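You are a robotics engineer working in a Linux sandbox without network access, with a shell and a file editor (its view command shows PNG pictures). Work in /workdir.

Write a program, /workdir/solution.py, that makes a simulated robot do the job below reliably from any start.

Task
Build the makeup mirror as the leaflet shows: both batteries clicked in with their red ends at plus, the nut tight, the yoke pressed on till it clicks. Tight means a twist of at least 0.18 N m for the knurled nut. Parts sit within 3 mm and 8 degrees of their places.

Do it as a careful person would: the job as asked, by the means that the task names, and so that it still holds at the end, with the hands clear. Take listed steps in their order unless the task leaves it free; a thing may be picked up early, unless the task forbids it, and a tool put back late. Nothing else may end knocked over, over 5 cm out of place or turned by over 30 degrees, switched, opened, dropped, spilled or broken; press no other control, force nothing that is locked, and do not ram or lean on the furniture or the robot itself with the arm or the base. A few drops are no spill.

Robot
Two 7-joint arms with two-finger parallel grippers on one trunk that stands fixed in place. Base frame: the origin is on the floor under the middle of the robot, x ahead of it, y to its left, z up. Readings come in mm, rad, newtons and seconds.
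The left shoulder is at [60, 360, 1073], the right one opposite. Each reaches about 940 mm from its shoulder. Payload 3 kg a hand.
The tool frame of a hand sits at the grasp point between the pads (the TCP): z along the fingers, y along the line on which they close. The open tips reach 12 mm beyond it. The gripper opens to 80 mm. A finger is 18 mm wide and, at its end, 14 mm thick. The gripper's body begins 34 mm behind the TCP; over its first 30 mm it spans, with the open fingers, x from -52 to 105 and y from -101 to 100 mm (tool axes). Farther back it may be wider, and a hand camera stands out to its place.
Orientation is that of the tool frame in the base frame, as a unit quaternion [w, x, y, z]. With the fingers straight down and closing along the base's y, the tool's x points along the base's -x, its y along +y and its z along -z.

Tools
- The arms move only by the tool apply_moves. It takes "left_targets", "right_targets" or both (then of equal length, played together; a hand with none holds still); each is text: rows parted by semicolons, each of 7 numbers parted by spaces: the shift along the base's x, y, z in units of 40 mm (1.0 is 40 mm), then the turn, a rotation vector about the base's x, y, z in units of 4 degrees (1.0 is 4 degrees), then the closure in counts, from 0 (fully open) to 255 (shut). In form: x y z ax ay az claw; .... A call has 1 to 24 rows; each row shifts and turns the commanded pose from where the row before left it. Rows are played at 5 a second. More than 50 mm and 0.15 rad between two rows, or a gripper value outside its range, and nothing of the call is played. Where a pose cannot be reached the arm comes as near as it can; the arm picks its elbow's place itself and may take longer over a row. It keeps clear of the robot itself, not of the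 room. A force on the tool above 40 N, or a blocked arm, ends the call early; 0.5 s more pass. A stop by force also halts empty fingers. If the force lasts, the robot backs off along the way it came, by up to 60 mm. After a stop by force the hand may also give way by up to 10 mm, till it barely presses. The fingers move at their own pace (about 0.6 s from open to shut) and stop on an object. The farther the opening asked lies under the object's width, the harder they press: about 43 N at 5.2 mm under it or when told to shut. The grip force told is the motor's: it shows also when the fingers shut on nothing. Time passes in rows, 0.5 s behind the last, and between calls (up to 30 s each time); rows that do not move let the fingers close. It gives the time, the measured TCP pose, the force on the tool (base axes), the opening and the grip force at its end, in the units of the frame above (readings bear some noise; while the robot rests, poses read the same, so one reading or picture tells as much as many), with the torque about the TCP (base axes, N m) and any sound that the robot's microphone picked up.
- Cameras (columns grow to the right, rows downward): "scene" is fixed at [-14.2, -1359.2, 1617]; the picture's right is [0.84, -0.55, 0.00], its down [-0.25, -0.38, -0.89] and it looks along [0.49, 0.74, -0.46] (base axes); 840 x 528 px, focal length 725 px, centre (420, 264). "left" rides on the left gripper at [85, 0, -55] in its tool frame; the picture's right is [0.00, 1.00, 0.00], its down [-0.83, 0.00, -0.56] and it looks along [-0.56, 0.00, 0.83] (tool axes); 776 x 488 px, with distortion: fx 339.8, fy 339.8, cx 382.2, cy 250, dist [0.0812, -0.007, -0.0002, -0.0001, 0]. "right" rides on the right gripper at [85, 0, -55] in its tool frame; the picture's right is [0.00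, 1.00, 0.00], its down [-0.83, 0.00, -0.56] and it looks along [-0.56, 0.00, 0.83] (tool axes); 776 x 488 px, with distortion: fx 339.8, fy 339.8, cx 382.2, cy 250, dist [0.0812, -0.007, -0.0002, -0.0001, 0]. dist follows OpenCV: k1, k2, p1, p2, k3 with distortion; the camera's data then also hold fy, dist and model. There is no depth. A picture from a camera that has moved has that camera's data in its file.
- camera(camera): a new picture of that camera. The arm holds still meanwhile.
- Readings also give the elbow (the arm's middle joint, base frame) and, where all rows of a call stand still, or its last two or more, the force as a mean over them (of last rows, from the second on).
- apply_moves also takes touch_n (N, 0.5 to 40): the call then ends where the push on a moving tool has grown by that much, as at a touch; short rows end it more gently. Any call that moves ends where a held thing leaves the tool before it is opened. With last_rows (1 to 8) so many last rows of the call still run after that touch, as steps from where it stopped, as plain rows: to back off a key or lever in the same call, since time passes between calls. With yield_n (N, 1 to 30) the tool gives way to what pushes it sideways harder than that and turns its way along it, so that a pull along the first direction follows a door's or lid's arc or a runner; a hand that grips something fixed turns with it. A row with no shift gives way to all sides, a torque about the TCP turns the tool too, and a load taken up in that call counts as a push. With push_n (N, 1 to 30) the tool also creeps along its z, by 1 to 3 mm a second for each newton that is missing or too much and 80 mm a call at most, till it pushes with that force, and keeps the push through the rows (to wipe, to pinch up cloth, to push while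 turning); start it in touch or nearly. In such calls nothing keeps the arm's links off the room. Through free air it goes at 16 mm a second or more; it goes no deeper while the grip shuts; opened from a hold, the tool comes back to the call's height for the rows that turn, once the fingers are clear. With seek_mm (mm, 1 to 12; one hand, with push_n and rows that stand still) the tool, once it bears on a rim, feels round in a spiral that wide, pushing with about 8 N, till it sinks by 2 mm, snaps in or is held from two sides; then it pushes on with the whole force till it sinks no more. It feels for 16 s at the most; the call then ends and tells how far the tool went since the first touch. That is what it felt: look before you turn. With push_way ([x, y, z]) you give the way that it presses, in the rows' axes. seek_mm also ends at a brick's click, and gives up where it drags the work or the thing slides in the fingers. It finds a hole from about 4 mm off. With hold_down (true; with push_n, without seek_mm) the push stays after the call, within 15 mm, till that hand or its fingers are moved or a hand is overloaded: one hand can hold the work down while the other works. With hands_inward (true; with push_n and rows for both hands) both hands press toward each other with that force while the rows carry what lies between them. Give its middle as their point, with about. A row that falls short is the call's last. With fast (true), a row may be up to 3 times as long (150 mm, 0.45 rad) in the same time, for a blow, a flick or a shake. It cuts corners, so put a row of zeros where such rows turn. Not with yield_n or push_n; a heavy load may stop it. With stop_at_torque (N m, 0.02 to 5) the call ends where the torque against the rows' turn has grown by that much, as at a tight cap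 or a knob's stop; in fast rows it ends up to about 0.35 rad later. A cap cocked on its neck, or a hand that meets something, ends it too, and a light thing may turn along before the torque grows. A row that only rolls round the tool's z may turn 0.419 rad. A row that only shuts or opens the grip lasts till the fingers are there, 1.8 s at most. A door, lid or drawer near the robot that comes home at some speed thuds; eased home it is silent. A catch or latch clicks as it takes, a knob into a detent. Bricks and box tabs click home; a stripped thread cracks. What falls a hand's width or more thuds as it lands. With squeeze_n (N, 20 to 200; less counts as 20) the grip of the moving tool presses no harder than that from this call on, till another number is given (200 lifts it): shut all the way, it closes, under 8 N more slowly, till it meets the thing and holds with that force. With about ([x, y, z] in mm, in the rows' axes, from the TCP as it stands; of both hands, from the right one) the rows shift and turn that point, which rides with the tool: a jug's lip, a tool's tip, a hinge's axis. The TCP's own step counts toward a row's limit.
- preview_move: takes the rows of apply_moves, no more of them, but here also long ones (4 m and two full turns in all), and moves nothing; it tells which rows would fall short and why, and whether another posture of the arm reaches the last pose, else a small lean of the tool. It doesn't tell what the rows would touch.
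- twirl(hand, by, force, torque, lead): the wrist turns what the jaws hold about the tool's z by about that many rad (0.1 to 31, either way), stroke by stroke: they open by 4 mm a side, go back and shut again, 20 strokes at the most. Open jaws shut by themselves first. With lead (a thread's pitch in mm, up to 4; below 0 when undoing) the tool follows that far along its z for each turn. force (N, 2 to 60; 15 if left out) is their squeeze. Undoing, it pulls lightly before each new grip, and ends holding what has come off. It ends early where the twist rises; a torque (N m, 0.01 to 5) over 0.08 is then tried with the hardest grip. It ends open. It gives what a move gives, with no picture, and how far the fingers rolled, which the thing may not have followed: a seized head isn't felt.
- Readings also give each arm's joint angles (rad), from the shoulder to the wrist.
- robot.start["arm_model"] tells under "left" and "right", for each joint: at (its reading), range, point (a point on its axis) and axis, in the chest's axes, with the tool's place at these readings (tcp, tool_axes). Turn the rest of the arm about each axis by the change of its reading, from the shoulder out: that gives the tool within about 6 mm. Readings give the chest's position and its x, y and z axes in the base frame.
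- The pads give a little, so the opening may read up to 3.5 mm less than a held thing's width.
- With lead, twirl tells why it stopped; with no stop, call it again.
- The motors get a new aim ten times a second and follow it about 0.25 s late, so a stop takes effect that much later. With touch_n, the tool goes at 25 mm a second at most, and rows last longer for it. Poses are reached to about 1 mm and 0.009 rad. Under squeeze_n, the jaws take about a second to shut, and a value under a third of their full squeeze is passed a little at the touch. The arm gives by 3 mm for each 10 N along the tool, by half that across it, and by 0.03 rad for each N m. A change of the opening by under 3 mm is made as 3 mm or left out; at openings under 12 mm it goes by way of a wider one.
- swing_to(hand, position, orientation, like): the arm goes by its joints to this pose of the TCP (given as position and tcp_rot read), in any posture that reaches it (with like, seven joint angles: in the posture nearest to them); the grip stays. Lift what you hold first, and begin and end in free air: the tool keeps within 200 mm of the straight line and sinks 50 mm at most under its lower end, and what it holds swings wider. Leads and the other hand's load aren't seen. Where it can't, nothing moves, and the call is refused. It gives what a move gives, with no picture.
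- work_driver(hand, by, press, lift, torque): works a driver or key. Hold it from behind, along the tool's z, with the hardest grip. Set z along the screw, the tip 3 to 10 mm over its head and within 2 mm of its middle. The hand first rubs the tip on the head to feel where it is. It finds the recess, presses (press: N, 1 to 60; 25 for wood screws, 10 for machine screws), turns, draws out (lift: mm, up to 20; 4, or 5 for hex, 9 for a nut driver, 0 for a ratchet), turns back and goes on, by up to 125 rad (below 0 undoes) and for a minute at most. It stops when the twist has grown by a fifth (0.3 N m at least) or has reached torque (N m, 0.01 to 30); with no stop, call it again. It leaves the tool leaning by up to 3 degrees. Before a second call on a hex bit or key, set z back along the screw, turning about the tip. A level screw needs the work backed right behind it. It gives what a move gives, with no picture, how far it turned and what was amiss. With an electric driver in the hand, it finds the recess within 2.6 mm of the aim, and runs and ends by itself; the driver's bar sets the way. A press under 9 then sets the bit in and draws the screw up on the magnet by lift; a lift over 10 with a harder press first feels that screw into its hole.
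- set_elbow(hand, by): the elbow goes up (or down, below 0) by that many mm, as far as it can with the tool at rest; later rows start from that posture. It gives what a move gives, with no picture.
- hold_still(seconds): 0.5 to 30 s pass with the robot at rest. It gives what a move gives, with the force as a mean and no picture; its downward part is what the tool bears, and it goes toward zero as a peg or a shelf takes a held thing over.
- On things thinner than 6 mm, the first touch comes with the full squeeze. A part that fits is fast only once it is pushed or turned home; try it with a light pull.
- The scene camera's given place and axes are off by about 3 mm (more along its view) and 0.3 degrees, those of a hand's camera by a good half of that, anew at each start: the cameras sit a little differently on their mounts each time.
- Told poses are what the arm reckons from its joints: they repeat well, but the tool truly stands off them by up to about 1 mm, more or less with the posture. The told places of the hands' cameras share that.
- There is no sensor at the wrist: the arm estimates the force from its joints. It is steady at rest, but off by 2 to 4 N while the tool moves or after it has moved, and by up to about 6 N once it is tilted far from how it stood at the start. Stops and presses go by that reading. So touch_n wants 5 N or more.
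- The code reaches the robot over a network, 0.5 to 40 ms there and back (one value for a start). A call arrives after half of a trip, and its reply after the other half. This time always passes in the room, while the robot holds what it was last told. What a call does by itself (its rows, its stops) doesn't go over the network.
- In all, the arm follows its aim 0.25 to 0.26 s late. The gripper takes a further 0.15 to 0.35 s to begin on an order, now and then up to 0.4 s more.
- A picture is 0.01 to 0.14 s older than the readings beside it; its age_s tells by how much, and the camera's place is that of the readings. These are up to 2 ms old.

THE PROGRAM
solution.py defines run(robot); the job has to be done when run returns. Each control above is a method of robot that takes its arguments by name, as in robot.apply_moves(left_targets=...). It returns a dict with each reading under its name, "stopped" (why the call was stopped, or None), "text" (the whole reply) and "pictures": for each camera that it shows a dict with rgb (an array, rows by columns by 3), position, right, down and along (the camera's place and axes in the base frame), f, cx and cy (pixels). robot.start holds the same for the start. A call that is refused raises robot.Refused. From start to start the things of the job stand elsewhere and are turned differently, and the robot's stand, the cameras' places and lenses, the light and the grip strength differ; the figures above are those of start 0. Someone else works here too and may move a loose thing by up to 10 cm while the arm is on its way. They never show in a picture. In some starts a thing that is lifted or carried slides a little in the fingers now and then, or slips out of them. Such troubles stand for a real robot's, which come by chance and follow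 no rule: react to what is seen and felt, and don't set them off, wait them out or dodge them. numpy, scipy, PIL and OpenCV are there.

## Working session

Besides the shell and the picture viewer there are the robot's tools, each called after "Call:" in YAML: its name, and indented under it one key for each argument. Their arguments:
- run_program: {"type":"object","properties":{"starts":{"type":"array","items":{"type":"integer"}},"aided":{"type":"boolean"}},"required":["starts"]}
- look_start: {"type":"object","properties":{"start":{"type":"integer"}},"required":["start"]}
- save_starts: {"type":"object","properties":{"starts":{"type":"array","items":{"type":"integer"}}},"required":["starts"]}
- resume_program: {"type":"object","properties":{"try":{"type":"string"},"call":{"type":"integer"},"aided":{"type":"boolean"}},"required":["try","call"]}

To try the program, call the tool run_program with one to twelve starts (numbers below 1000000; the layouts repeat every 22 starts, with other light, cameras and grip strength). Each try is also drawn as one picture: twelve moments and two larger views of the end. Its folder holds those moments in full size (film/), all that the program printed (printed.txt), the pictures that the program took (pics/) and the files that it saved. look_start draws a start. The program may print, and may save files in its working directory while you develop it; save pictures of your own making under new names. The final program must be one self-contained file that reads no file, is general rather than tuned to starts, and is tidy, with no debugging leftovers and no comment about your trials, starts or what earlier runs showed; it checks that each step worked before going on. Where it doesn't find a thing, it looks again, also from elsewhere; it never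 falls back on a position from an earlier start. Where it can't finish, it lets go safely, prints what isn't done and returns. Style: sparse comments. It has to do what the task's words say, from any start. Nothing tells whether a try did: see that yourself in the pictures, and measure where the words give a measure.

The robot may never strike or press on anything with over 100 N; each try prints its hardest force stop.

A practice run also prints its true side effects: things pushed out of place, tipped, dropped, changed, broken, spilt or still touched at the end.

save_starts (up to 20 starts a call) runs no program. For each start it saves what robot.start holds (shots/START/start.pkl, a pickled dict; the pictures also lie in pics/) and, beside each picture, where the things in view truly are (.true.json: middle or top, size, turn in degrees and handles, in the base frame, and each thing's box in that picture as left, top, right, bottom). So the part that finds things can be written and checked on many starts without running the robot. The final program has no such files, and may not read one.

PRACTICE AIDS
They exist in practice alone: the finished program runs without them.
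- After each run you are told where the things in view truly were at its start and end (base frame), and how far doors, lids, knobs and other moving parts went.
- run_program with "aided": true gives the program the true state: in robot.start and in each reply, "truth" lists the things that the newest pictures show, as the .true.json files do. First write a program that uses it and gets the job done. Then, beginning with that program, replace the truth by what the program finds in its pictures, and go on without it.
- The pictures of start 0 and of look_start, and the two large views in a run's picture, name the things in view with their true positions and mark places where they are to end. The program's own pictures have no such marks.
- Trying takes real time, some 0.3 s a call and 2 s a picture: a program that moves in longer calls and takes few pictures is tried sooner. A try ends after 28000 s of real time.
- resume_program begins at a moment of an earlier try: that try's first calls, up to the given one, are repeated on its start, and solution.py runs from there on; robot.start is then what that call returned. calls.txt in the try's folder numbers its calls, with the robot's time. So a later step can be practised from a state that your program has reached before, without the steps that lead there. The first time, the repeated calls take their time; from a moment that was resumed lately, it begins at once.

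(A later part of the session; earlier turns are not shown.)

```bash
cd /workdir; wc -l dev/src/*.py; cat dev/src/d_job.py
```

```text
   130 dev/src/a2_parts.py
   485 dev/src/a_vision.py
   212 dev/src/b_arm.py
   330 dev/src/c_plan.py
   840 dev/src/d_job.py
     5 dev/src/e_run.py
     9 dev/src/x1.py
    13 dev/src/x2.py
     8 dev/src/x3.py
    57 dev/src/z_debug.py
  2089 total


# ---------------------------------------------------------------- looking

LOOKOUTS = {"left": (150,), "right": (-130, -460)}
PARKED = {"left": stand(530, 150, 1380, hand(0)), "right": stand(500, -480, 1120, hand(0))}
BATTERIES = "battery 1", "battery 2"


class Watcher(Table):
    """Moves the cameras about and keeps track of the things."""

    def __init__(self, robot):
        super().__init__()
        self.robot = robot
        self.left, self.right = Arm(robot, "left"), Arm(robot, "right")
        self.arm, self.searches = self.left, 0
        self.held = self.grip = self.hold = self.first_hold = self.aim = None

    def use(self, arm):
        if arm is not self.arm:
            self.park()
            self.arm = arm

    def park(self):
        self.arm.opening = OPEN
        self.travel(PARKED[self.arm.side])

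    @property
    def load(self):
        return apply(self.hold, SKINS[kind(self.held)]) if self.held else None

    @property
    def slipped(self):
        return self.held and abs(self.arm.width - self.grip.width) > min(3, self.grip.width / 2)

    def travel(self, goal, *onward):
        if abs(self.arm.read("joint angles")[4]) > 2.2:
            self.arm.untwist()
        poses = self.plan_way(self.arm, goal, self.load, onward)
        poses = drop_test(self, poses)  #D
        stopped = poses and self.arm.play(poses)
        if stopped:
            raise Trouble(stopped)
        if max(gap(self.arm.pose, goal)) > 3:
            self.arm.go(goal)

    def survey(self):
        self.views = []
        for arm in (self.left, self.right):
            self.use(arm)
            shots = [arm.first_shot]
            for y in LOOKOUTS[arm.side]:
                arm.go(stand(570, y, 1030, hand(0, 12)))
                shots.insert(0, (arm.look().picture, arm.pose))
            for shot in shots[::-1]:
                if not arm.calibrated:
                    arm.calibrate(*shot)
            self.views += [arm.view_of(*shot) for shot in shots]
            arm.wood = wood_colour(arm.view_of(*shots[0]))
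        self.find_wall()
        for name, stance in LAID_OUT.items():
            found = sightings(name, [stance], self.views)
            for i, key in enumerate(BATTERIES if name == "battery" else (name,)):
                if i < len(found):
                    self.note(key, found[i])
                elif name != "leaflet":
                    self.lost.add(key)
            if found and name in ("leaflet", "base", "head", "yoke"):
                for view in self.views:
                    view.cover.append((SOLIDS[name], found[0]))
        if not self.lost.intersection(BATTERIES):
            first, second = (self.loose[key] for key in BATTERIES)
            self.loose["battery rest"] = frame((first + second)[:3, 3] / 2, first[:3, :3])

    def note(self, key, T):
        on_rest = key in ("yoke", "head") and T[2, 2] > 0.99 and abs((T - LAID_OUT[key].pose)[2, 3]) < 5
        for each in (key, key + " rest") if on_rest else (key,):
            self.loose[each] = T
            self.lost.discard(each)
        note_pose('note', key, T, self.robot)  #D

    def look(self):
        view = self.arm.look()
        if self.held:
            self.check_hold(view)
        return view

    def check_hold(self, view):
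        """Measures how the part lies in the fingers, also if it has slid down in them, and hides it in the view."""
        name = kind(self.held)
        if self.slipped:
            raise Trouble(f"the {name} slipped out")
        solids, doubt, expected = SOLIDS[name], np.array(PARTS[name].doubt), view.tool @ self.first_hold
        T, share = fit(solids, expected, [view], doubt, view.tool, 12)
        slides = [fit(solids, shifted(expected, -drop * Z), [view], doubt * (1.5, 1, 1.5, 1, 2, 1), view.tool, 30)[0] for drop in (4, 11, 18, 25)]
        slid, slid_share = best(fit(solids, slid, [view], doubt, view.tool) for slid in slides)
        log('hold', name, '%.2f %.2f' % (share, slid_share), f1(six_of(inv(view.tool) @ T @ inv(self.first_hold))), f1(six_of(inv(view.tool) @ slid @ inv(self.first_hold))))  #D
        note_fit(name, view, expected, T, share)  #D
        if slid_share > share + 0.1:
            T, share = slid, slid_share
        if share > 0.3:
            self.hold = inv(view.tool) @ T
            if max(gap(self.hold, self.first_hold)) > 4:
                self.first_hold = self.hold
        note_pose('held', name, view.tool @ self.hold, self.robot)  #D
        view.cover.append((solids, view.tool @ self.hold))

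    def look_at(self, point, distance, bearing=0, slanted=False):
        """Takes a picture of a point from about that far and that side; gives None where the arm has no room for it."""
        arm, clearance = self.arm, self.gauge(self.arm, self.load)
        tries = [(1, 20), (1, 5), (1, -10), (1.3, 5), (1.3, -10), (1.3, -25), (1.8, -25)]
        for farther, lean in [(1, -5)] * slanted + tries:
            T = frame(rotation=hand(heading(point - arm.shoulder) + bearing, lean))
            T = shifted(T, point - apply(T @ arm.mount, farther * distance * np.array([0, -0.1, 1])))
            if arm.slack(T) > 10 and clearance(T) > 25:
                arm.opening = 0 if self.held else OPEN
                self.travel(T)
                return self.look()
        return None

    def see_base(self):
        """A picture from where the hand is, or from above if its camera points past the base."""
        view = self.look()
        if view.pose[2, 2] > -0.65:
            view = self.look_at(apply(self.base, 80 * Z), 280) or view
        return view

    def model(self, key):
        """A thing's solids; the base's include what is fitted on it, as far as that shows."""
        if key != "base":
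            return SOLIDS[kind(key)] + HEAD * (key == "head rest" and "head" in self.loose)
        solids = BASE[:1] + ROD if self.has("cover") else BASE
        if self.has("cover") and not self.has("yoke"):
            solids = solids + BLADE
        return solids + [solid.raised(T[2, 3]) for name, T in self.fitted if name not in ("battery", "head") for solid in SOLIDS[name]]

    def known(self):
        things = [(kind(key), T) for key, T in self.loose.items() if key not in self.lost]
        return things + [(name, self.base @ T) for name, T in self.fitted if "base" not in self.lost]

    def is_twin(self, key, T):
        """Whether a sighting of a battery is really one of the other battery."""
        return any(name == kind(key) and norm((T - other)[:2, 3]) < 12 for name, other in self.known())

    def find(self, key):
        """Looks for a thing however it lies: first where it was, then all over the table, and from several sides."""
        self.use(self.right)
        name, stances, below = kind(key), FALLEN[kind(key)], 0
        supports = cKDTree(self.obstacles(*self.lost))
        if key == "base" and self.has("cover"):
            below, supports = PARTS["cover"].seat, None
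            name, stances = "cover", [Stance(COVER_COLOURS, on_table(below, self.base[:3, :3]))]
        cover = [(SOLIDS[other], T) for other, T in self.known() if other in ("leaflet", "head", "yoke", "column", name)]
        spots = [(*self.loose[key][:2, 3], TABLE)] if key in self.loose else []
        self.searches += 1
        side = 23 * self.searches % 60 - 30
        for spot in np.array(spots + [(700, y, TABLE) for y in (-100, -450, 220)]):
            views = []
            for bearings in ((-60, 0, 60), (120, -120)):
                for bearing in bearings:
                    view = self.look_at(spot, 330, side + bearing, bearing != 0)
                    if view:
                        view.cover += cover
                        views.append(view)
                for T in sightings(name, stances, views, [(v - 270, v + 270) for v in spot[:2]], supports)[:3] if views else ():
                    if not self.is_twin(key, T) and self.confirm(key, shifted(T, -below * Z), views, side + 30):
                        return
        raise Trouble(f"the {kind(key)} was not found")

    def confirm(self, key, T, views, bearing):
        """Takes a closer look at a sighting from another side, and notes its pose if it holds."""
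        before, self.loose[key] = self.loose.get(key), T
        middle = middle_of(kind(key), T)
        close = self.look_at(middle, 220, bearing, True) or self.look_at(middle, 220)
        if close:
            flat, leaning = (fit(self.model(key), T, [close] + views, spread, frame(middle), 14) for spread in (ON_TABLE, ANYHOW))
            log('confirm %.2f %.2f' % (flat[1], leaning[1]))  #D
            leans = norm(six_of(leaning[0] @ inv(T))[3:5]) > 4 and leaning[1] > flat[1] + 0.03
            T, share = leaning if leans and key not in ("base", "head rest") else flat
            note_fit(key, close, self.loose[key], T, share)  #D
            if share > 0.4 and not self.is_twin(key, T):
                self.note(key, settled(kind(key), levelled(kind(key), T)))
                return True
        del self.loose[key]
        if before is not None:
            self.loose[key] = before
        return False

    def locate(self, keys):
        for key in self.lost.intersection(keys):
            self.find(key)

    def measure(self, key, view, limit, spread=ON_TABLE, yaws=(0,)):
        """Refits a loose thing in a view, where it is expected within the limit."""
        before = self.loose[key]
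        for wide in (1, 3):
            doubt = np.multiply(spread, (wide, wide, 1, 1, 1, 1))
            T, share = best(fit(self.model(key), before @ spin, [view], doubt, upright_pivot(before), 14 * wide) for spin in spins(Z, yaws))
            if share > 0.38:
                break
        note_fit(key, view, before, T, share, self.model(key))  #D
        note_pose('measure %.2f' % share, key, T, self.robot)  #D
        if share < 0.38 or norm(T[:3, 3] - before[:3, 3]) > limit:
            self.lost.add(key)
            raise Trouble(f"the {kind(key)} is not where it was")
        self.loose[key] = T

    def check_base(self, view):
        self.measure("base", view, 12, (2.5, 2.5, 1, 0.2, 0.2, 1.5), (0,) if self.has("cover") else (0, -5, 5, -10, 10))

    def turn_by_marks(self, views):
        T = fit(BASE[:2], self.base, views, ON_TABLE, search=14)[0]
        marks = grid_of((36, 38.7, 41.5), (-SLOT, SLOT), 16)
        return [(T @ spin, views[-1].sample("red", apply(T @ spin, marks))) for spin in spins(Z, range(0, 360, 2))]

    def turn_by_shape(self, views):
        shape, doubt = BLADE, 1
        if self.has("yoke"):
            shape, doubt, views = [solid.raised(PARTS["yoke"].seat) for solid in YOKE], 3, views[-1:]
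        fits = [fit(shape, self.base @ spin, views, np.array([doubt, doubt, 1, 0.1, 0.1, 8]), shifted(self.base, 108 * Z), 6)
                for spin in spins(Z, range(-90, 90, 10))]
        return [(frame(self.base[:3, 3], turn(Z, heading(T[:, 0]))), share) for T, share in fits]

    def read_base(self):
        """Finds the base's exact place and turn: by its plus marks, else by the blade or the yoke."""
        self.use(self.right)
        self.locate(["base"])
        covered, views = self.has("cover"), []
        height, distance = (150, 250) if self.has("yoke") else (108, 85) if covered else (20, 250)
        for bearing in (0, 70, 180, -70):
            view = self.look_at(apply(self.base, height * Z), distance, bearing)
            if view is None:
                continue
            if covered and not self.has("yoke"):
                # Each view is a little off; the earlier ones are made to agree with this one.
                before = self.base
                self.check_base(view)
                views = [old.moved((self.base - before)[:3, 3]) for old in views]
            views.append(view)
            if len(views) > covered:
                T, merit = best(self.turn_by_shape(views) if covered else self.turn_by_marks(views))
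                note_pose('turn %.2f' % merit, 'base', T, self.robot)  #D
                if merit > 0.45:
                    self.loose["base"] = T
                    return self.check_base(view)
        self.lost.add("base")
        raise Trouble("the base's turn was not seen")

    def lies_on(self, key, seat, above=3.5, askew=7):
        """Whether a loose part was last seen at a seat in the base, at most that high above it and that much askew."""
        if key not in self.loose or key in self.lost:
            return False
        name = kind(key)
        T = inv(self.base @ seat) @ self.loose[key]
        T = T @ FLIPS[name] if name in ("column", "head") and T[2, 2] < 0 else T
        axes = (0,) if name == "battery" else (2,) if name in ROUND else (0, 2)
        return norm(T[:2, 3]) < 6 and -6 < T[2, 3] < above and all(T[i, i] > math.cos(math.radians(askew)) for i in axes)

    def check_seat(self, key, seat, view):
        """Makes sure by sight that a part which was let go is at its seat."""
        name = kind(key)
        if name != "cover":
            view.cover.append((SOLIDS[name], self.base @ seat))
            self.check_base(view)
            view.cover.pop()
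        expected = self.base @ seat
        view.cover.append((ROD + BLADE, self.base))
        aside = 4 if name == "cover" else 1
        T, share = fit(SOLIDS[name], expected, [view], np.array([aside, aside, 3, 2, 2, 2]), search=14)
        note_fit(name, view, expected, T, share)  #D
        log('seat', name, '%.2f' % share, f1(six_of(inv(expected) @ T)))  #D
        if share < 0.38:
            self.lost.add(key)
            raise Trouble(f"the {name} is not on the base")
        if name == "cover" and norm((T - expected)[:3, 3]) < 15:
            self.loose["base"] = shifted(self.base, (T - expected)[:3, 3] * (1, 1, 0))
        self.note(key, T)
        if not self.lies_on(key, seat):
            raise Trouble(f"the {name} is not seated")

    def count_in(self, key, seat):
        del self.loose[key]
        self.fitted.append((kind(key), seat))
        self.right.clicked = False


# ---------------------------------------------------------------- handling

class Handler(Watcher):
    """Takes, carries and sets down the parts."""

    def follow(self, key, pose, view, limit):
        """Measures a thing anew, and moves a hand pose along with it."""
        before = self.loose[key]
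        self.measure(key, view, limit)
        spun = turn(Z, 0 if key in ROUND and abs(before[2, 2]) > 0.99 else six_of(self.loose[key] @ inv(before))[5])
        return frame(spun @ (pose - before)[:3, 3] + (*self.loose[key][:2, 3], before[2, 3]), spun @ pose[:3, :3])

    def pick(self, key, grip):
        arm, name, points = self.arm, kind(key), self.obstacles(key)
        pose = self.aim = self.loose[key] @ grip.pose
< truncated lines 315-527 >
...    for moves_left in (3, 2, 1, 0):
            self.use(self.right)
            (_, grip), key = min(((self.plan_fetch(key, self.loose[key], targets), key) for key in keys), key=lambda option: option[0].cost)
            if grip:
                return self.pick(key, grip)
            if moves_left and key == "head" and gap(self.loose[key], self.loose["head rest"])[0] < 5:
                self.pull_rest(targets)
            elif moves_left:
                self.bring_closer(key, targets)
        raise Trouble(f"the {kind(key)} cannot be gripped where it is")

    def align(self, seats, above, aside=0.0):
        """Brings the held part exactly over one of its seats, that much above it; gives the seat and the hand's pose there.

        On the way it stops higher up, and that far aside, to see the base."""
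        arm, name, clearance = self.arm, kind(self.held), self.gauge(self.arm, self.load)

        def lookout(pose):
            spots = [shifted(pose, (above + 22) * Z + aside * turn(Z, heading(pose[:, 0]) + angle) @ X) for angle in (180, 135, -135, 90, -90)]
            return max(spots, key=lambda T: min(clearance(T), arm.slack(T) + 10, 20))

        target = self.choose([self.base @ seat for seat in seats])
        if target is None:
            raise Trouble(f"the {name} cannot be put on as it is held")
        seat, pose, off = inv(self.base) @ target, target @ inv(self.hold), (arm.pose @ self.hold - target)[:3, 3]
        self.aim = pose
        if name in ROUND and norm(off[:2]) < 5 and off[2] < above - 8:
            return seat, shifted(arm.pose, -off[2] * Z)
        for _ in range(3):
            self.travel(lookout(pose), pose)
            self.check_base(self.see_base())
            before, pose = pose, self.base @ seat @ inv(self.hold)
            if max(gap(before, pose)) < 5:
                break
        if gap(arm.pose, pose)[1] > 10:
            self.travel(lookout(pose), pose)
        arm.go(shifted(pose, (above + 22) * Z), step=20)
        arm.go(shifted(pose, (above + 8) * Z), step=20, touch_n=10)
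        arm.go(shifted(pose, above * Z), step=20, within=1.0, touch_n=10)
        return seat, pose

    def hover(self, over):
        """Brings the empty hand a little above a pose."""
        arm = self.right
        if norm((arm.pose - over)[:3, 3]) > 25:
            arm.opening = 56
            self.travel(shifted(over, 30 * Z))
        else:
            arm.rise(max(10, over[2, 3] - arm.pose[2, 3] + 5))
        arm.go(shifted(over, 14 * Z), within=1)

    def press_home(self):
        """Presses on what is below with the shut fingertips; tells whether it clicked."""
        arm = self.right
        arm.jaws(0)
        arm.lower(17, 6, 2)
        arm.press()
        log('click', arm.clicked, 'height %.1f' % arm.pose[2, 3])  #D
        arm.rise(15)
        return arm.clicked

    def recover(self):
        """Frees the hand after a mishap, and notes the pose that it was after and a part that it has lost."""
        arm = self.arm
        arm.reading = self.robot.hold_still(seconds=1.0)
        if self.aim is not None and not (self.slipped and self.grip.fits):
            self.mishaps.append(self.aim)
        if self.slipped:
            key = self.release(0)
            self.loose[key] = frame((*self.loose[key][:2, 3], TABLE))
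        if not self.held:
            arm.jaws(min(OPEN, arm.width + 14))
        if arm.pose[2, 3] < TABLE + 260:
            arm.move(shifted(arm.pose, (10 if self.held in ROUND else 30) * Z) if self.held else lifted(arm.pose, 30), 10)

    def start_afresh(self):
        self.arm.untwist()
        if self.held:
            self.put_aside()

    def let_go(self):
        """Empties the hand: onto a free place if it can, else onto whatever is below."""
        try:
            self.put_aside()
        except Trouble:
            self.recover()
        if self.held:
            self.arm.lower(self.arm.pose[2, 3] - TABLE, 7)
            self.release(18)
            self.arm.rise(45)


# ---------------------------------------------------------------- the steps

PITCH = 1.75
TWIST = 0.32


class Job(Handler):
    def __init__(self, robot):
        super().__init__(robot)
        self.rest_home = None

    def set_base(self):
        """Reads the base, and shifts or turns it a little where the hand could not work on it."""
        if self.held and self.held not in BATTERIES:
            self.put_aside()
        self.read_base()
        if self.has("cover") or self.handy(self.base, self.obstacles("base"), 3):
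            return
        if self.held:
            self.put_aside()
        points, base = self.obstacles("base"), self.base
        nearby = cKDTree(points[:, :2])
        for x, y, angle in sorted(grid_of(range(-160, 161, 10), range(-160, 161, 10), range(-45, 46, 5)), key=lambda v: norm(v * (1, 1, 1.5))):
            place = frame(base[:3, 3] + (x, y, 0), turn(Z, angle) @ base[:3, :3])
            if nearby.query(place[:2, 3])[0] > 75 and self.handy(place, points, 16) and self.is_bare(place[:3, 3], 75, nearby):
                log('base goes by', x, y, angle)  #D
                grip = self.plan_fetch("base", base, [place]).grip
                if grip:
                    self.pick("base", grip)
                    self.put_down(place, [place])
                    return self.read_base()
                break
        raise Trouble("the base is out of reach")

    def level_battery(self, slot):
        """Hovers over the battery on its clips; an end that lies on its end wall is pushed off that."""
        arm, expected = self.right, self.base @ shifted(slot, 5 * Z)
        over = self.base @ slot @ grip_at(7, 10, -12, math.copysign(90, slot[1, 3]))
        for _ in range(4):
            self.hover(over)
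            view = arm.look()
            view.cover.append((ROD + BLADE, self.base))
            T, share = best(fit(BATTERY, expected @ spin, [view], np.array([2, 0.5, 1.5, 0.1, 3, 1])) for spin in spins(Y, (0, -9, 9)))
            log('level %.2f' % share, f1(six_of(inv(expected) @ T)))  #D
            if share < 0.38:
                raise Trouble("the battery is not on its clips")
            if abs(T[2, 0]) < math.sin(math.radians(5)):
                return
            arm.jaws(70)
            arm.move(shifted(over, Z - math.copysign(2, T[2, 0]) * self.base[:3, 0]), 4, touch_n=10)
            arm.jaws(53)
            arm.jaws(58)
        raise Trouble("the battery lies askew on its clips")

    def put_battery(self):
        arm, keys = self.right, [key for key in BATTERIES if key in self.loose or key in self.lost or key == self.held]
        taken = [T[1, 3] for name, T in self.fitted if name == "battery"]
        slots = [stand(0, y, PARTS["battery"].seat) for y in (-SLOT, SLOT) if y not in taken]
        if not self.held:
            self.locate(keys)
        key, slot = next(((key, slot) for key in keys for slot in slots if self.lies_on(key, slot, 10, 16)), (None, None))
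        if key is None:
            seats = [shifted(slot, 11 * Z) @ spin for slot in slots for spin in ROLLED]
            self.fetch(keys, seats)
            slot = stand(0, self.align(seats, 5)[0][1, 3].round(), PARTS["battery"].seat)
            if SKEW: arm.go(shifted(arm.pose, SKEW.pop(0) * self.base[:3, 0]), within=0.6)  #D
            arm.lower(14, 6, 2)
            key = self.release(8)
        self.level_battery(slot)
        self.press_home()
        arm.opening = OPEN
        arm.rise(50)
        view = arm.look()
        self.check_seat(key, slot, view)
        minus, plus = (view.sample("red", apply(self.base @ slot, grid_of((15 * end, 19 * end), 0, 0))) for end in SIDES)
        log('red ends', f2((minus, plus)))  #D
        if minus > plus + 0.3:
            self.lost.add(key)
            raise Trouble("the battery lies the wrong way round")
        self.count_in(key, slot)

    def thread_on(self, name):
        """Lowers the cover, the column or the nut over the rod; the nut stays on top of the thread."""
        arm, height = self.right, PARTS[name].seat + (10 if name == "nut" else 0)
        seat = stand(0, 0, height)
        self.locate([name])
        if not self.lies_on(name, seat):
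            seats = [seat @ spin for spin in ANY_YAW]
            self.fetch([name], seats)
            pose = self.align(seats, 113 - height, 110 if name == "cover" else 0)[1]
            self.set_in(pose)
            if name == "nut" and arm.pose[2, 3] < pose[2, 3] - 4.5:
                # Only its underside catches on the thread.
                self.hold = self.first_hold = self.hold @ FLIPS["nut"]
                arm.rise(36, 6)
                raise Trouble("the nut is upside down")
            self.release(18)
            arm.rise(124 - height)
            arm.jaws(OPEN)
        self.check_seat(name, seat, self.see_base())
        self.count_in(name, seat)

    def stroke_nut(self, yaw, firmly):
        """Turns the nut by one stroke of the wrist; gives the angle and whether the twist stopped it."""
        arm, nut = self.right, self.fitted[-1][1]
        arm.spin((yaw - tilt_and_yaw(arm.pose)[1] + 20) % 360 - 20)
        arm.go(stand(*self.base[:2, 3], TABLE + nut[2, 3] + 14, hand(yaw)), within=1)
        if abs(arm.jaws(0) - PARTS["nut"].grips[0].width) > 2.5:
            raise Trouble("the grip on the nut failed")
        start = tilt_and_yaw(arm.pose)[1]
        stopped = arm.spin(-280, 5, stop_at_torque=TWIST, push_n=20, push_way=[0, 0, -1]) if firmly else arm.spin(-280)
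        angle = (start - tilt_and_yaw(arm.pose)[1] + 20) % 360 - 20
        nut[2, 3] = max(PARTS["nut"].seat, nut[2, 3] - PITCH * angle / 360)
        arm.jaws(44)
        log('turned %.0f' % angle, 'to %.1f' % nut[2, 3])  #D
        if stopped and "torque" not in stopped:
            raise Trouble(stopped)
        return angle, bool(stopped)

    def screw_nut(self):
        """Runs the nut down, then turns it, with the base pressed down, till the twist stops two strokes running."""
        arm, nut, seat = self.right, self.fitted[-1][1], PARTS["nut"].seat
        yaw = heading(self.base[:3, 3] - arm.shoulder) - arm.roll_range[0] - 20
        arm.opening = 44
        self.travel(stand(*self.base[:2, 3], TABLE + 140, hand(yaw)))
        self.check_base(arm.look())
        note_nut(self)  #D
        while nut[2, 3] > seat + 2.4:
            self.stroke_nut(yaw, False)
        stopped = tight = False
        for _ in range(7):
            stopped_before, (angle, stopped) = stopped, self.stroke_nut(yaw, True)
            tight = stopped_before and stopped and angle < 45
            if tight:
                break
        arm.rise(45)
        arm.jaws(OPEN)
        view = arm.look()
        note_nut(self)  #D
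        self.check_base(view)
        fits = [fit(NUT, self.base @ stand(0, 0, seat + up), [view], np.array([0.5, 0.5, 3, 0.5, 0.5, 0.1])) for up in (0, 5, 10)]
        height = (inv(self.base) @ best(fits)[0])[2, 3]
        log('nut height %.1f' % height, 'tight', tight)  #D
        if height > seat + 3:
            nut[2, 3] = height
        if height > seat + 3 or not tight:
            raise Trouble("the nut is not tight")

    def put_yoke(self):
        arm, seats = self.right, [shifted(spin, PARTS["yoke"].seat * Z) for spin in HALF_TURN]
        if not self.held:
            self.locate(["yoke"])
        seat = next((seat for seat in seats if self.lies_on("yoke", seat, 6)), None)
        if seat is None:
            self.fetch(["yoke"], seats)
            seat, pose = self.align(seats, 19)
            self.set_in(pose)
            self.release(18)
            self.loose["base"] = shifted(self.base, (arm.pose - pose)[:3, 3] * (0.5, 0.5, 0))
        overs = [self.base @ seat @ grip_at(32.5, 0, yaw=yaw) for yaw in (-21, 21, 159, 201)]
        self.hover(min((over for over in overs if arm.slack(over) > -10), key=lambda over: gap(over, arm.pose)[1], default=overs[0]))
        clicked = self.press_home()
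        arm.rise(70)
        arm.jaws(OPEN)
        self.check_seat("yoke", seat, arm.look())
        if not clicked:
            raise Trouble("the yoke did not click")
        self.count_in("yoke", seat)

    def put_head(self):
        arm, seats = self.right, [shifted(spin, PARTS["head"].seat * Z) for spin in HALF_TURN]
        self.locate(["head"])
        seat = next((seat for seat in seats if self.lies_on("head", seat)), None)
        if seat is None:
            self.fetch(["head"], seats)
            seat, pose = self.align(seats, 20)
            self.set_in(pose, 4)
            self.release(30)
            arm.rise(45)
            arm.jaws(OPEN)
        self.check_seat("head", seat, self.see_base())
        self.count_in("head", seat)

    def put_rest_back(self):
        if self.rest_home is not None:
            self.locate(["head rest"])
            if self.loose["head rest"][:3, 0] @ self.rest_home[:3, 0] < 0:
                self.rest_home = self.rest_home @ HALF_TURN[1]
            self.slide_rest(self.rest_home)
            distance, angle = gap(self.loose["head rest"], self.rest_home)
            if distance > 25 or angle > 15:
                raise Trouble("the head's rest is not back in its place")

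    def attempt(self, title, step):
        """Tries a step till it works, freeing the hand and looking again after each mishap."""
        for failures in range(10):
            self.aim = None
            try:
                if failures in (4, 7):
                    self.start_afresh()
                if "base" in self.lost and step not in (self.set_base, self.let_go, self.park):
                    self.set_base()
                step()
                return True
            except (Trouble, self.robot.Refused) as trouble:
                print(f"{title}: {str(trouble)[:70]}")
                log('TROUBLE', title, trouble)  #D
                self.recover()
        return False

    def steps(self):
        return [("looking over the table", self.survey), ("readying the base", self.set_base),
                ("the first battery", self.put_battery), ("the second battery", self.put_battery),
                *[(f"the {name}", functools.partial(self.thread_on, name)) for name in ROUND],
                ("tightening the nut", self.screw_nut), ("reading the blade", self.read_base), ("the yoke", self.put_yoke),
                ("the mirror head", self.put_head), ("putting the head's rest back", self.put_rest_back)]


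def work(job, steps):
    try:
        while steps and job.attempt(*steps[0]):
            save_state(job, steps[0][0])  #D
            steps.pop(0)
    except Exception as error:
        print(f"{steps[0][0]}: {error!r}")
        log(traceback.format_exc())  #D
    if steps:
        save_state(job, 'gave up')  #D
        print("Not done:", ", ".join(title for title, _ in steps))
    else:
        print("The mirror is built.")
    if job.held:
        job.attempt("letting go", job.let_go)
    job.attempt("clearing the hand", job.park)
```

```bash
cd /workdir; sed -n 312,530p dev/src/d_job.py
```

```text
        if abs(width - grip.width) > 2:
            raise Trouble(f"the grip on the {name} failed")
        self.lost.discard(key)
        hold = hold_of(name, inv(self.loose.pop(key)) @ pose)
        if name == "yoke" and grip.fits:
            # The pads settle on the nearest flats of the hub.
            askew = wrap(2 * heading(hold[:, 0])) / 2
            hold = frame(rotation=turn(Z, math.copysign(11.25, askew) - askew)) @ hold
        self.held, self.grip, self.hold, self.first_hold, arm.clicked = key, grip._replace(width=width), hold, hold, False
        arm.rise(25, 10)
        self.look()
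        if (arm.pose @ hold)[2, 3] - (arm.pose @ self.hold)[2, 3] > 10 and grip.fits:
            arm.lower(25, 7)
            self.release(18)
            raise Trouble(f"the {name} slid in the fingers")

    def release(self, extra):
        """Lets go; the part counts as lost till it has been seen again."""
        key, self.held = self.held, None
        self.loose[key] = self.arm.pose @ self.hold
        self.lost.add(key)
        self.arm.jaws(min(OPEN, self.grip.width + extra))
        return key

    def set_in(self, pose, slack=6):
        """Lowers the held part till it touches, feels for the way on if it is too high, and makes sure that it went all the way."""
        arm, floor = self.arm, (pose @ self.hold)[2, 3]
        for seeks_left in (2, 1, 0):
            arm.lower(arm.pose[2, 3] - pose[2, 3] + 8, 8, 3)
            log('left to go %.1f' % (arm.pose[2, 3] - pose[2, 3]))  #D
            if arm.pose[2, 3] - pose[2, 3] < 2.5 and arm.width > self.grip.width - 3:
                return
            self.look()
            if (arm.pose @ self.hold)[2, 3] < floor + slack:
                return
            if seeks_left:
                arm.seek()
        raise Trouble(f"the {kind(self.held)} did not go on")

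    def choose(self, targets, grace=2):
        """The easiest of the targets at which the held part can be let go, or None."""
        options = self.placings(self.arm, self.hold, self.grip.width, targets, self.obstacles(), grace)
        return next((target for _, target in options[:5] if self.arm.reaches(target @ inv(self.hold))), None)

    def put_down(self, place, ways):
        arm, name, target = self.arm, kind(self.held), self.choose(ways)
        if target is None:
            raise Trouble(f"the {name} cannot be put down as it is held")
        self.aim = target @ inv(self.hold)
        self.travel(shifted(self.aim, 20 * Z), self.aim)
        self.look()
        pose = target @ inv(self.hold)
        if name == "head" and self.grip.fits:
            self.set_in(pose)
        else:
            arm.go(shifted(pose, 16 * Z), within=1, touch_n=10)
            arm.lower(arm.pose[2, 3] - pose[2, 3] + 2, 10 if name == "base" else 7, 3)
        key = self.release(18)
        if name == "cover" and self.grip.width < 2 * WALL:
            arm.go(arm.pose @ stand(0, 0, -35), step=10)
        arm.go(lifted(arm.pose, 45), step=20)
        arm.jaws(OPEN)
        self.loose[key] = place
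        self.measure(key, arm.look(), 15)
        self.loose[key] = at_height(self.loose[key], place[2, 3])
        self.lost.discard(key)

    def put_aside(self):
        """Lays the held part on the table, or the head back on its rest."""
        self.look()
        options = itertools.islice(self.places(self.held, self.arm.pose @ self.hold, self.arm.pose[:3, 3]), 400)
        if self.held == "head" and self.grip.fits:
            rest = self.loose["head rest"]
            options = itertools.chain([(rest, [rest @ spin for spin in HALF_TURN])], options)
        for place, ways in options:
            if self.choose(ways, 0) is not None:
                return self.put_down(place, ways)
        raise Trouble(f"there is no place for the {kind(self.held)}")

    def plan_fetch(self, key, T, targets):
        return self.plan_move(self.right, key, T, self.grips_on(self.right, key, T, fitting=True), targets)

    def plan_relay(self, arm, key, T, targets, moves, count=240):
        """The first of so many moves that leave a part where and how the right hand can take it well.

        With no number of moves, it is one to any open spot."""
        grips, relays = list(self.grips_on(arm, key, T)), []
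        options = self.places(key, T, T[:3, 3]) if moves == 1 else self.places(key, T, (660, -300, 0), 4)
        for place, ways in itertools.islice(options, count if grips else 0):
            if max(gap(place, T)) < (20 if moves else 60) or moves == 1 and not any(self.grips_on(self.right, key, place, fitting=True)):
                continue
            cost, grip = self.plan_move(arm, key, T, grips, ways)
            if grip and moves:
                onward = self.plan_fetch(key, place, targets) if moves == 1 else self.plan_relay(self.right, key, place, targets, 1, 48)
                cost += onward.cost if onward.cost < 30 * moves else math.inf
            if cost < math.inf:
                relays.append(Relay(cost, grip, place, ways))
            if len(relays) == 4:
                break
        return min(relays, key=first, default=Relay(math.inf, None, None, None))

    def bring_closer(self, key, targets):
        for moves, arm in itertools.product((1, 2, None), (self.right, self.left)):
            if any(self.grips_on(arm, key, self.loose[key])):
                self.use(arm)
                relay = self.plan_relay(arm, key, self.loose[key], targets, moves, 120 if moves == 2 else 240)
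                if relay.grip:
                    log('relay', arm.side, moves, round(relay.cost), f1(relay.place[:3, 3]))  #D
                    self.pick(key, relay.grip)
                    return self.put_down(relay.place, relay.ways)
        self.shove(key)

    def shove(self, key):
        """Makes room round a part that no hand can grip."""
        for arm in (self.right, self.left):
            self.use(arm)
            plan = self.plan_shove(arm, key)
            if plan:
                pushed, pose, shift = plan
                log('shove', pushed, f1(pose[:3, 3]), f1(shift))  #D
                self.aim, arm.opening = pose, OPEN
                self.travel(lifted(pose, 70), pose)
                self.lost.update((key, pushed))
                arm.jaws(0)
                arm.go(lifted(pose, 25), step=20, touch_n=10)
                arm.go(pose, step=5, within=1.2, touch_n=10)
                arm.move(shifted(pose, shift), 5, touch_n=14 if pushed == key else 25)
                self.loose[pushed] = shifted(self.loose[pushed], (arm.pose - pose)[:3, 3] - 10 * unit(shift))
                arm.move(shifted(arm.pose, -6 * unit(shift)))
                arm.rise(60)
                break
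        self.lost.add(key)
        raise Trouble(f"the {kind(key)} could not be gripped where it was")

    def plan_slide(self, goal):
        """The cost and the grip on a post of the head's rest that is easiest for sliding it to the goal."""
        points, own = self.obstacles("head", "head rest"), np.r_[SKINS["head rest"], SKINS["head"]]
        rest = self.loose["head rest"]
        return min((Plan(sum(self.effort(self.right, T @ grip, 27, points, apply(T, own), 1.5) for T in (rest, goal)), grip)
                    for grip in POST_GRIPS), key=first)

    def slide_rest(self, goal):
        """Slides the head's rest over the table, with the head if that is on it."""
        self.use(self.right)
        arm, loaded = self.right, "head" in self.loose
        cost, grip = self.plan_slide(goal)
        if cost == math.inf:
            raise Trouble("the head's rest is out of reach")
        self.lost.update(["head"] * loaded)
        back = stand(0, 0, -45)
        self.aim, arm.opening = self.loose["head rest"] @ grip, OPEN
        self.travel(self.aim @ back, self.aim, goal @ grip, goal @ grip @ back)
        self.measure("head rest", arm.look(), 15)
        self.lost.add("head rest")
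        pose = frame((*self.loose["head rest"][:2, 3], LAID_OUT["head"].pose[2, 3]), turn(Z, heading(self.loose["head rest"][:, 0])))
        try:
            arm.opening = 27
            arm.go(pose @ grip @ stand(0, 0, -20), step=10, within=1.2)
            arm.go(pose @ grip, step=5, within=1.2, touch_n=10)
            if abs(arm.jaws(0) - 17) > 3:
                raise Trouble("the grip on the head's rest failed")
            arm.go(shifted(frame((*goal[:2, 3], pose[2, 3]), turn(Z, heading(goal[:, 0]))) @ grip, 0.5 * Z), step=8)
            self.loose["head rest"] = arm.pose @ inv(grip)
        finally:
            # The inner finger has to get out from under the head before it rises.
            arm.jaws(22)
            arm.move(shifted(arm.pose, -20 * unit(arm.pose[:3, 2] * (1, 1, 0.1))), 7)
            arm.move(arm.pose @ stand(0, 0, -35), 10)
        arm.jaws(OPEN)
        self.measure("head rest", arm.look(), 20)
        self.note("head" if loaded else "head rest", self.loose["head rest"])

    def pull_rest(self, targets):
        """Slides the head's rest toward the robot, no farther than the hand needs to take the head."""
        rest = self.loose["head rest"]
        if self.rest_home is None:
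            self.rest_home = rest
        nearby = cKDTree(self.obstacles("head", "head rest")[:, :2])
        inward, options = unit((self.right.shoulder - rest[:3, 3]) * (1, 1, 0)), [(math.inf, None)]
        for distance, aside in itertools.product(range(30, 221, 15), (0, -25, 25, -50, 50)):
            goal = shifted(rest, distance * turn(Z, aside) @ inward)
            swept = np.concatenate([apply(shifted(rest, k * (goal - rest)[:3, 3]), SKINS["head rest"]) for k in (0.3, 0.65, 1)])
            if nearby.query(swept[:, :2])[0].min() > 12 and self.plan_slide(goal)[0] < math.inf:
                self.loose["head rest"] = goal
                options.append((self.plan_fetch("head", goal, targets).cost, goal))
                self.loose["head rest"] = rest
                if options[-1][0] < 10:
                    break
        goal = min(options, key=first)[1]
        if goal is None:
            raise Trouble("the head is out of reach")
        log('rest goes by', f1((goal - rest)[:2, 3]), len(options))  #D
        self.slide_rest(goal)

    def fetch(self, keys, seats):
        """Has the right hand take one of the parts, so that it can be put at one of the seats in the base."""
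        targets = [self.base @ seat for seat in seats]
        if self.held:
            self.look()
            if self.arm is self.right and self.grip.fits and self.choose(targets) is not None:
                return
            self.put_aside()
        self.locate(keys)
        for moves_left in (3, 2, 1, 0):
            self.use(self.right)
            (_, grip), key = min(((self.plan_fetch(key, self.loose[key], targets), key) for key in keys), key=lambda option: option[0].cost)
            if grip:
                return self.pick(key, grip)
            if moves_left and key == "head" and gap(self.loose[key], self.loose["head rest"])[0] < 5:
                self.pull_rest(targets)
            elif moves_left:
                self.bring_closer(key, targets)
        raise Trouble(f"the {kind(key)} cannot be gripped where it is")

    def align(self, seats, above, aside=0.0):
        """Brings the held part exactly over one of its seats, that much above it; gives the seat and the hand's pose there.

        On the way it stops higher up, and that far aside, to see the base."""
        arm, name, clearance = self.arm, kind(self.held), self.gauge(self.arm, self.load)
```

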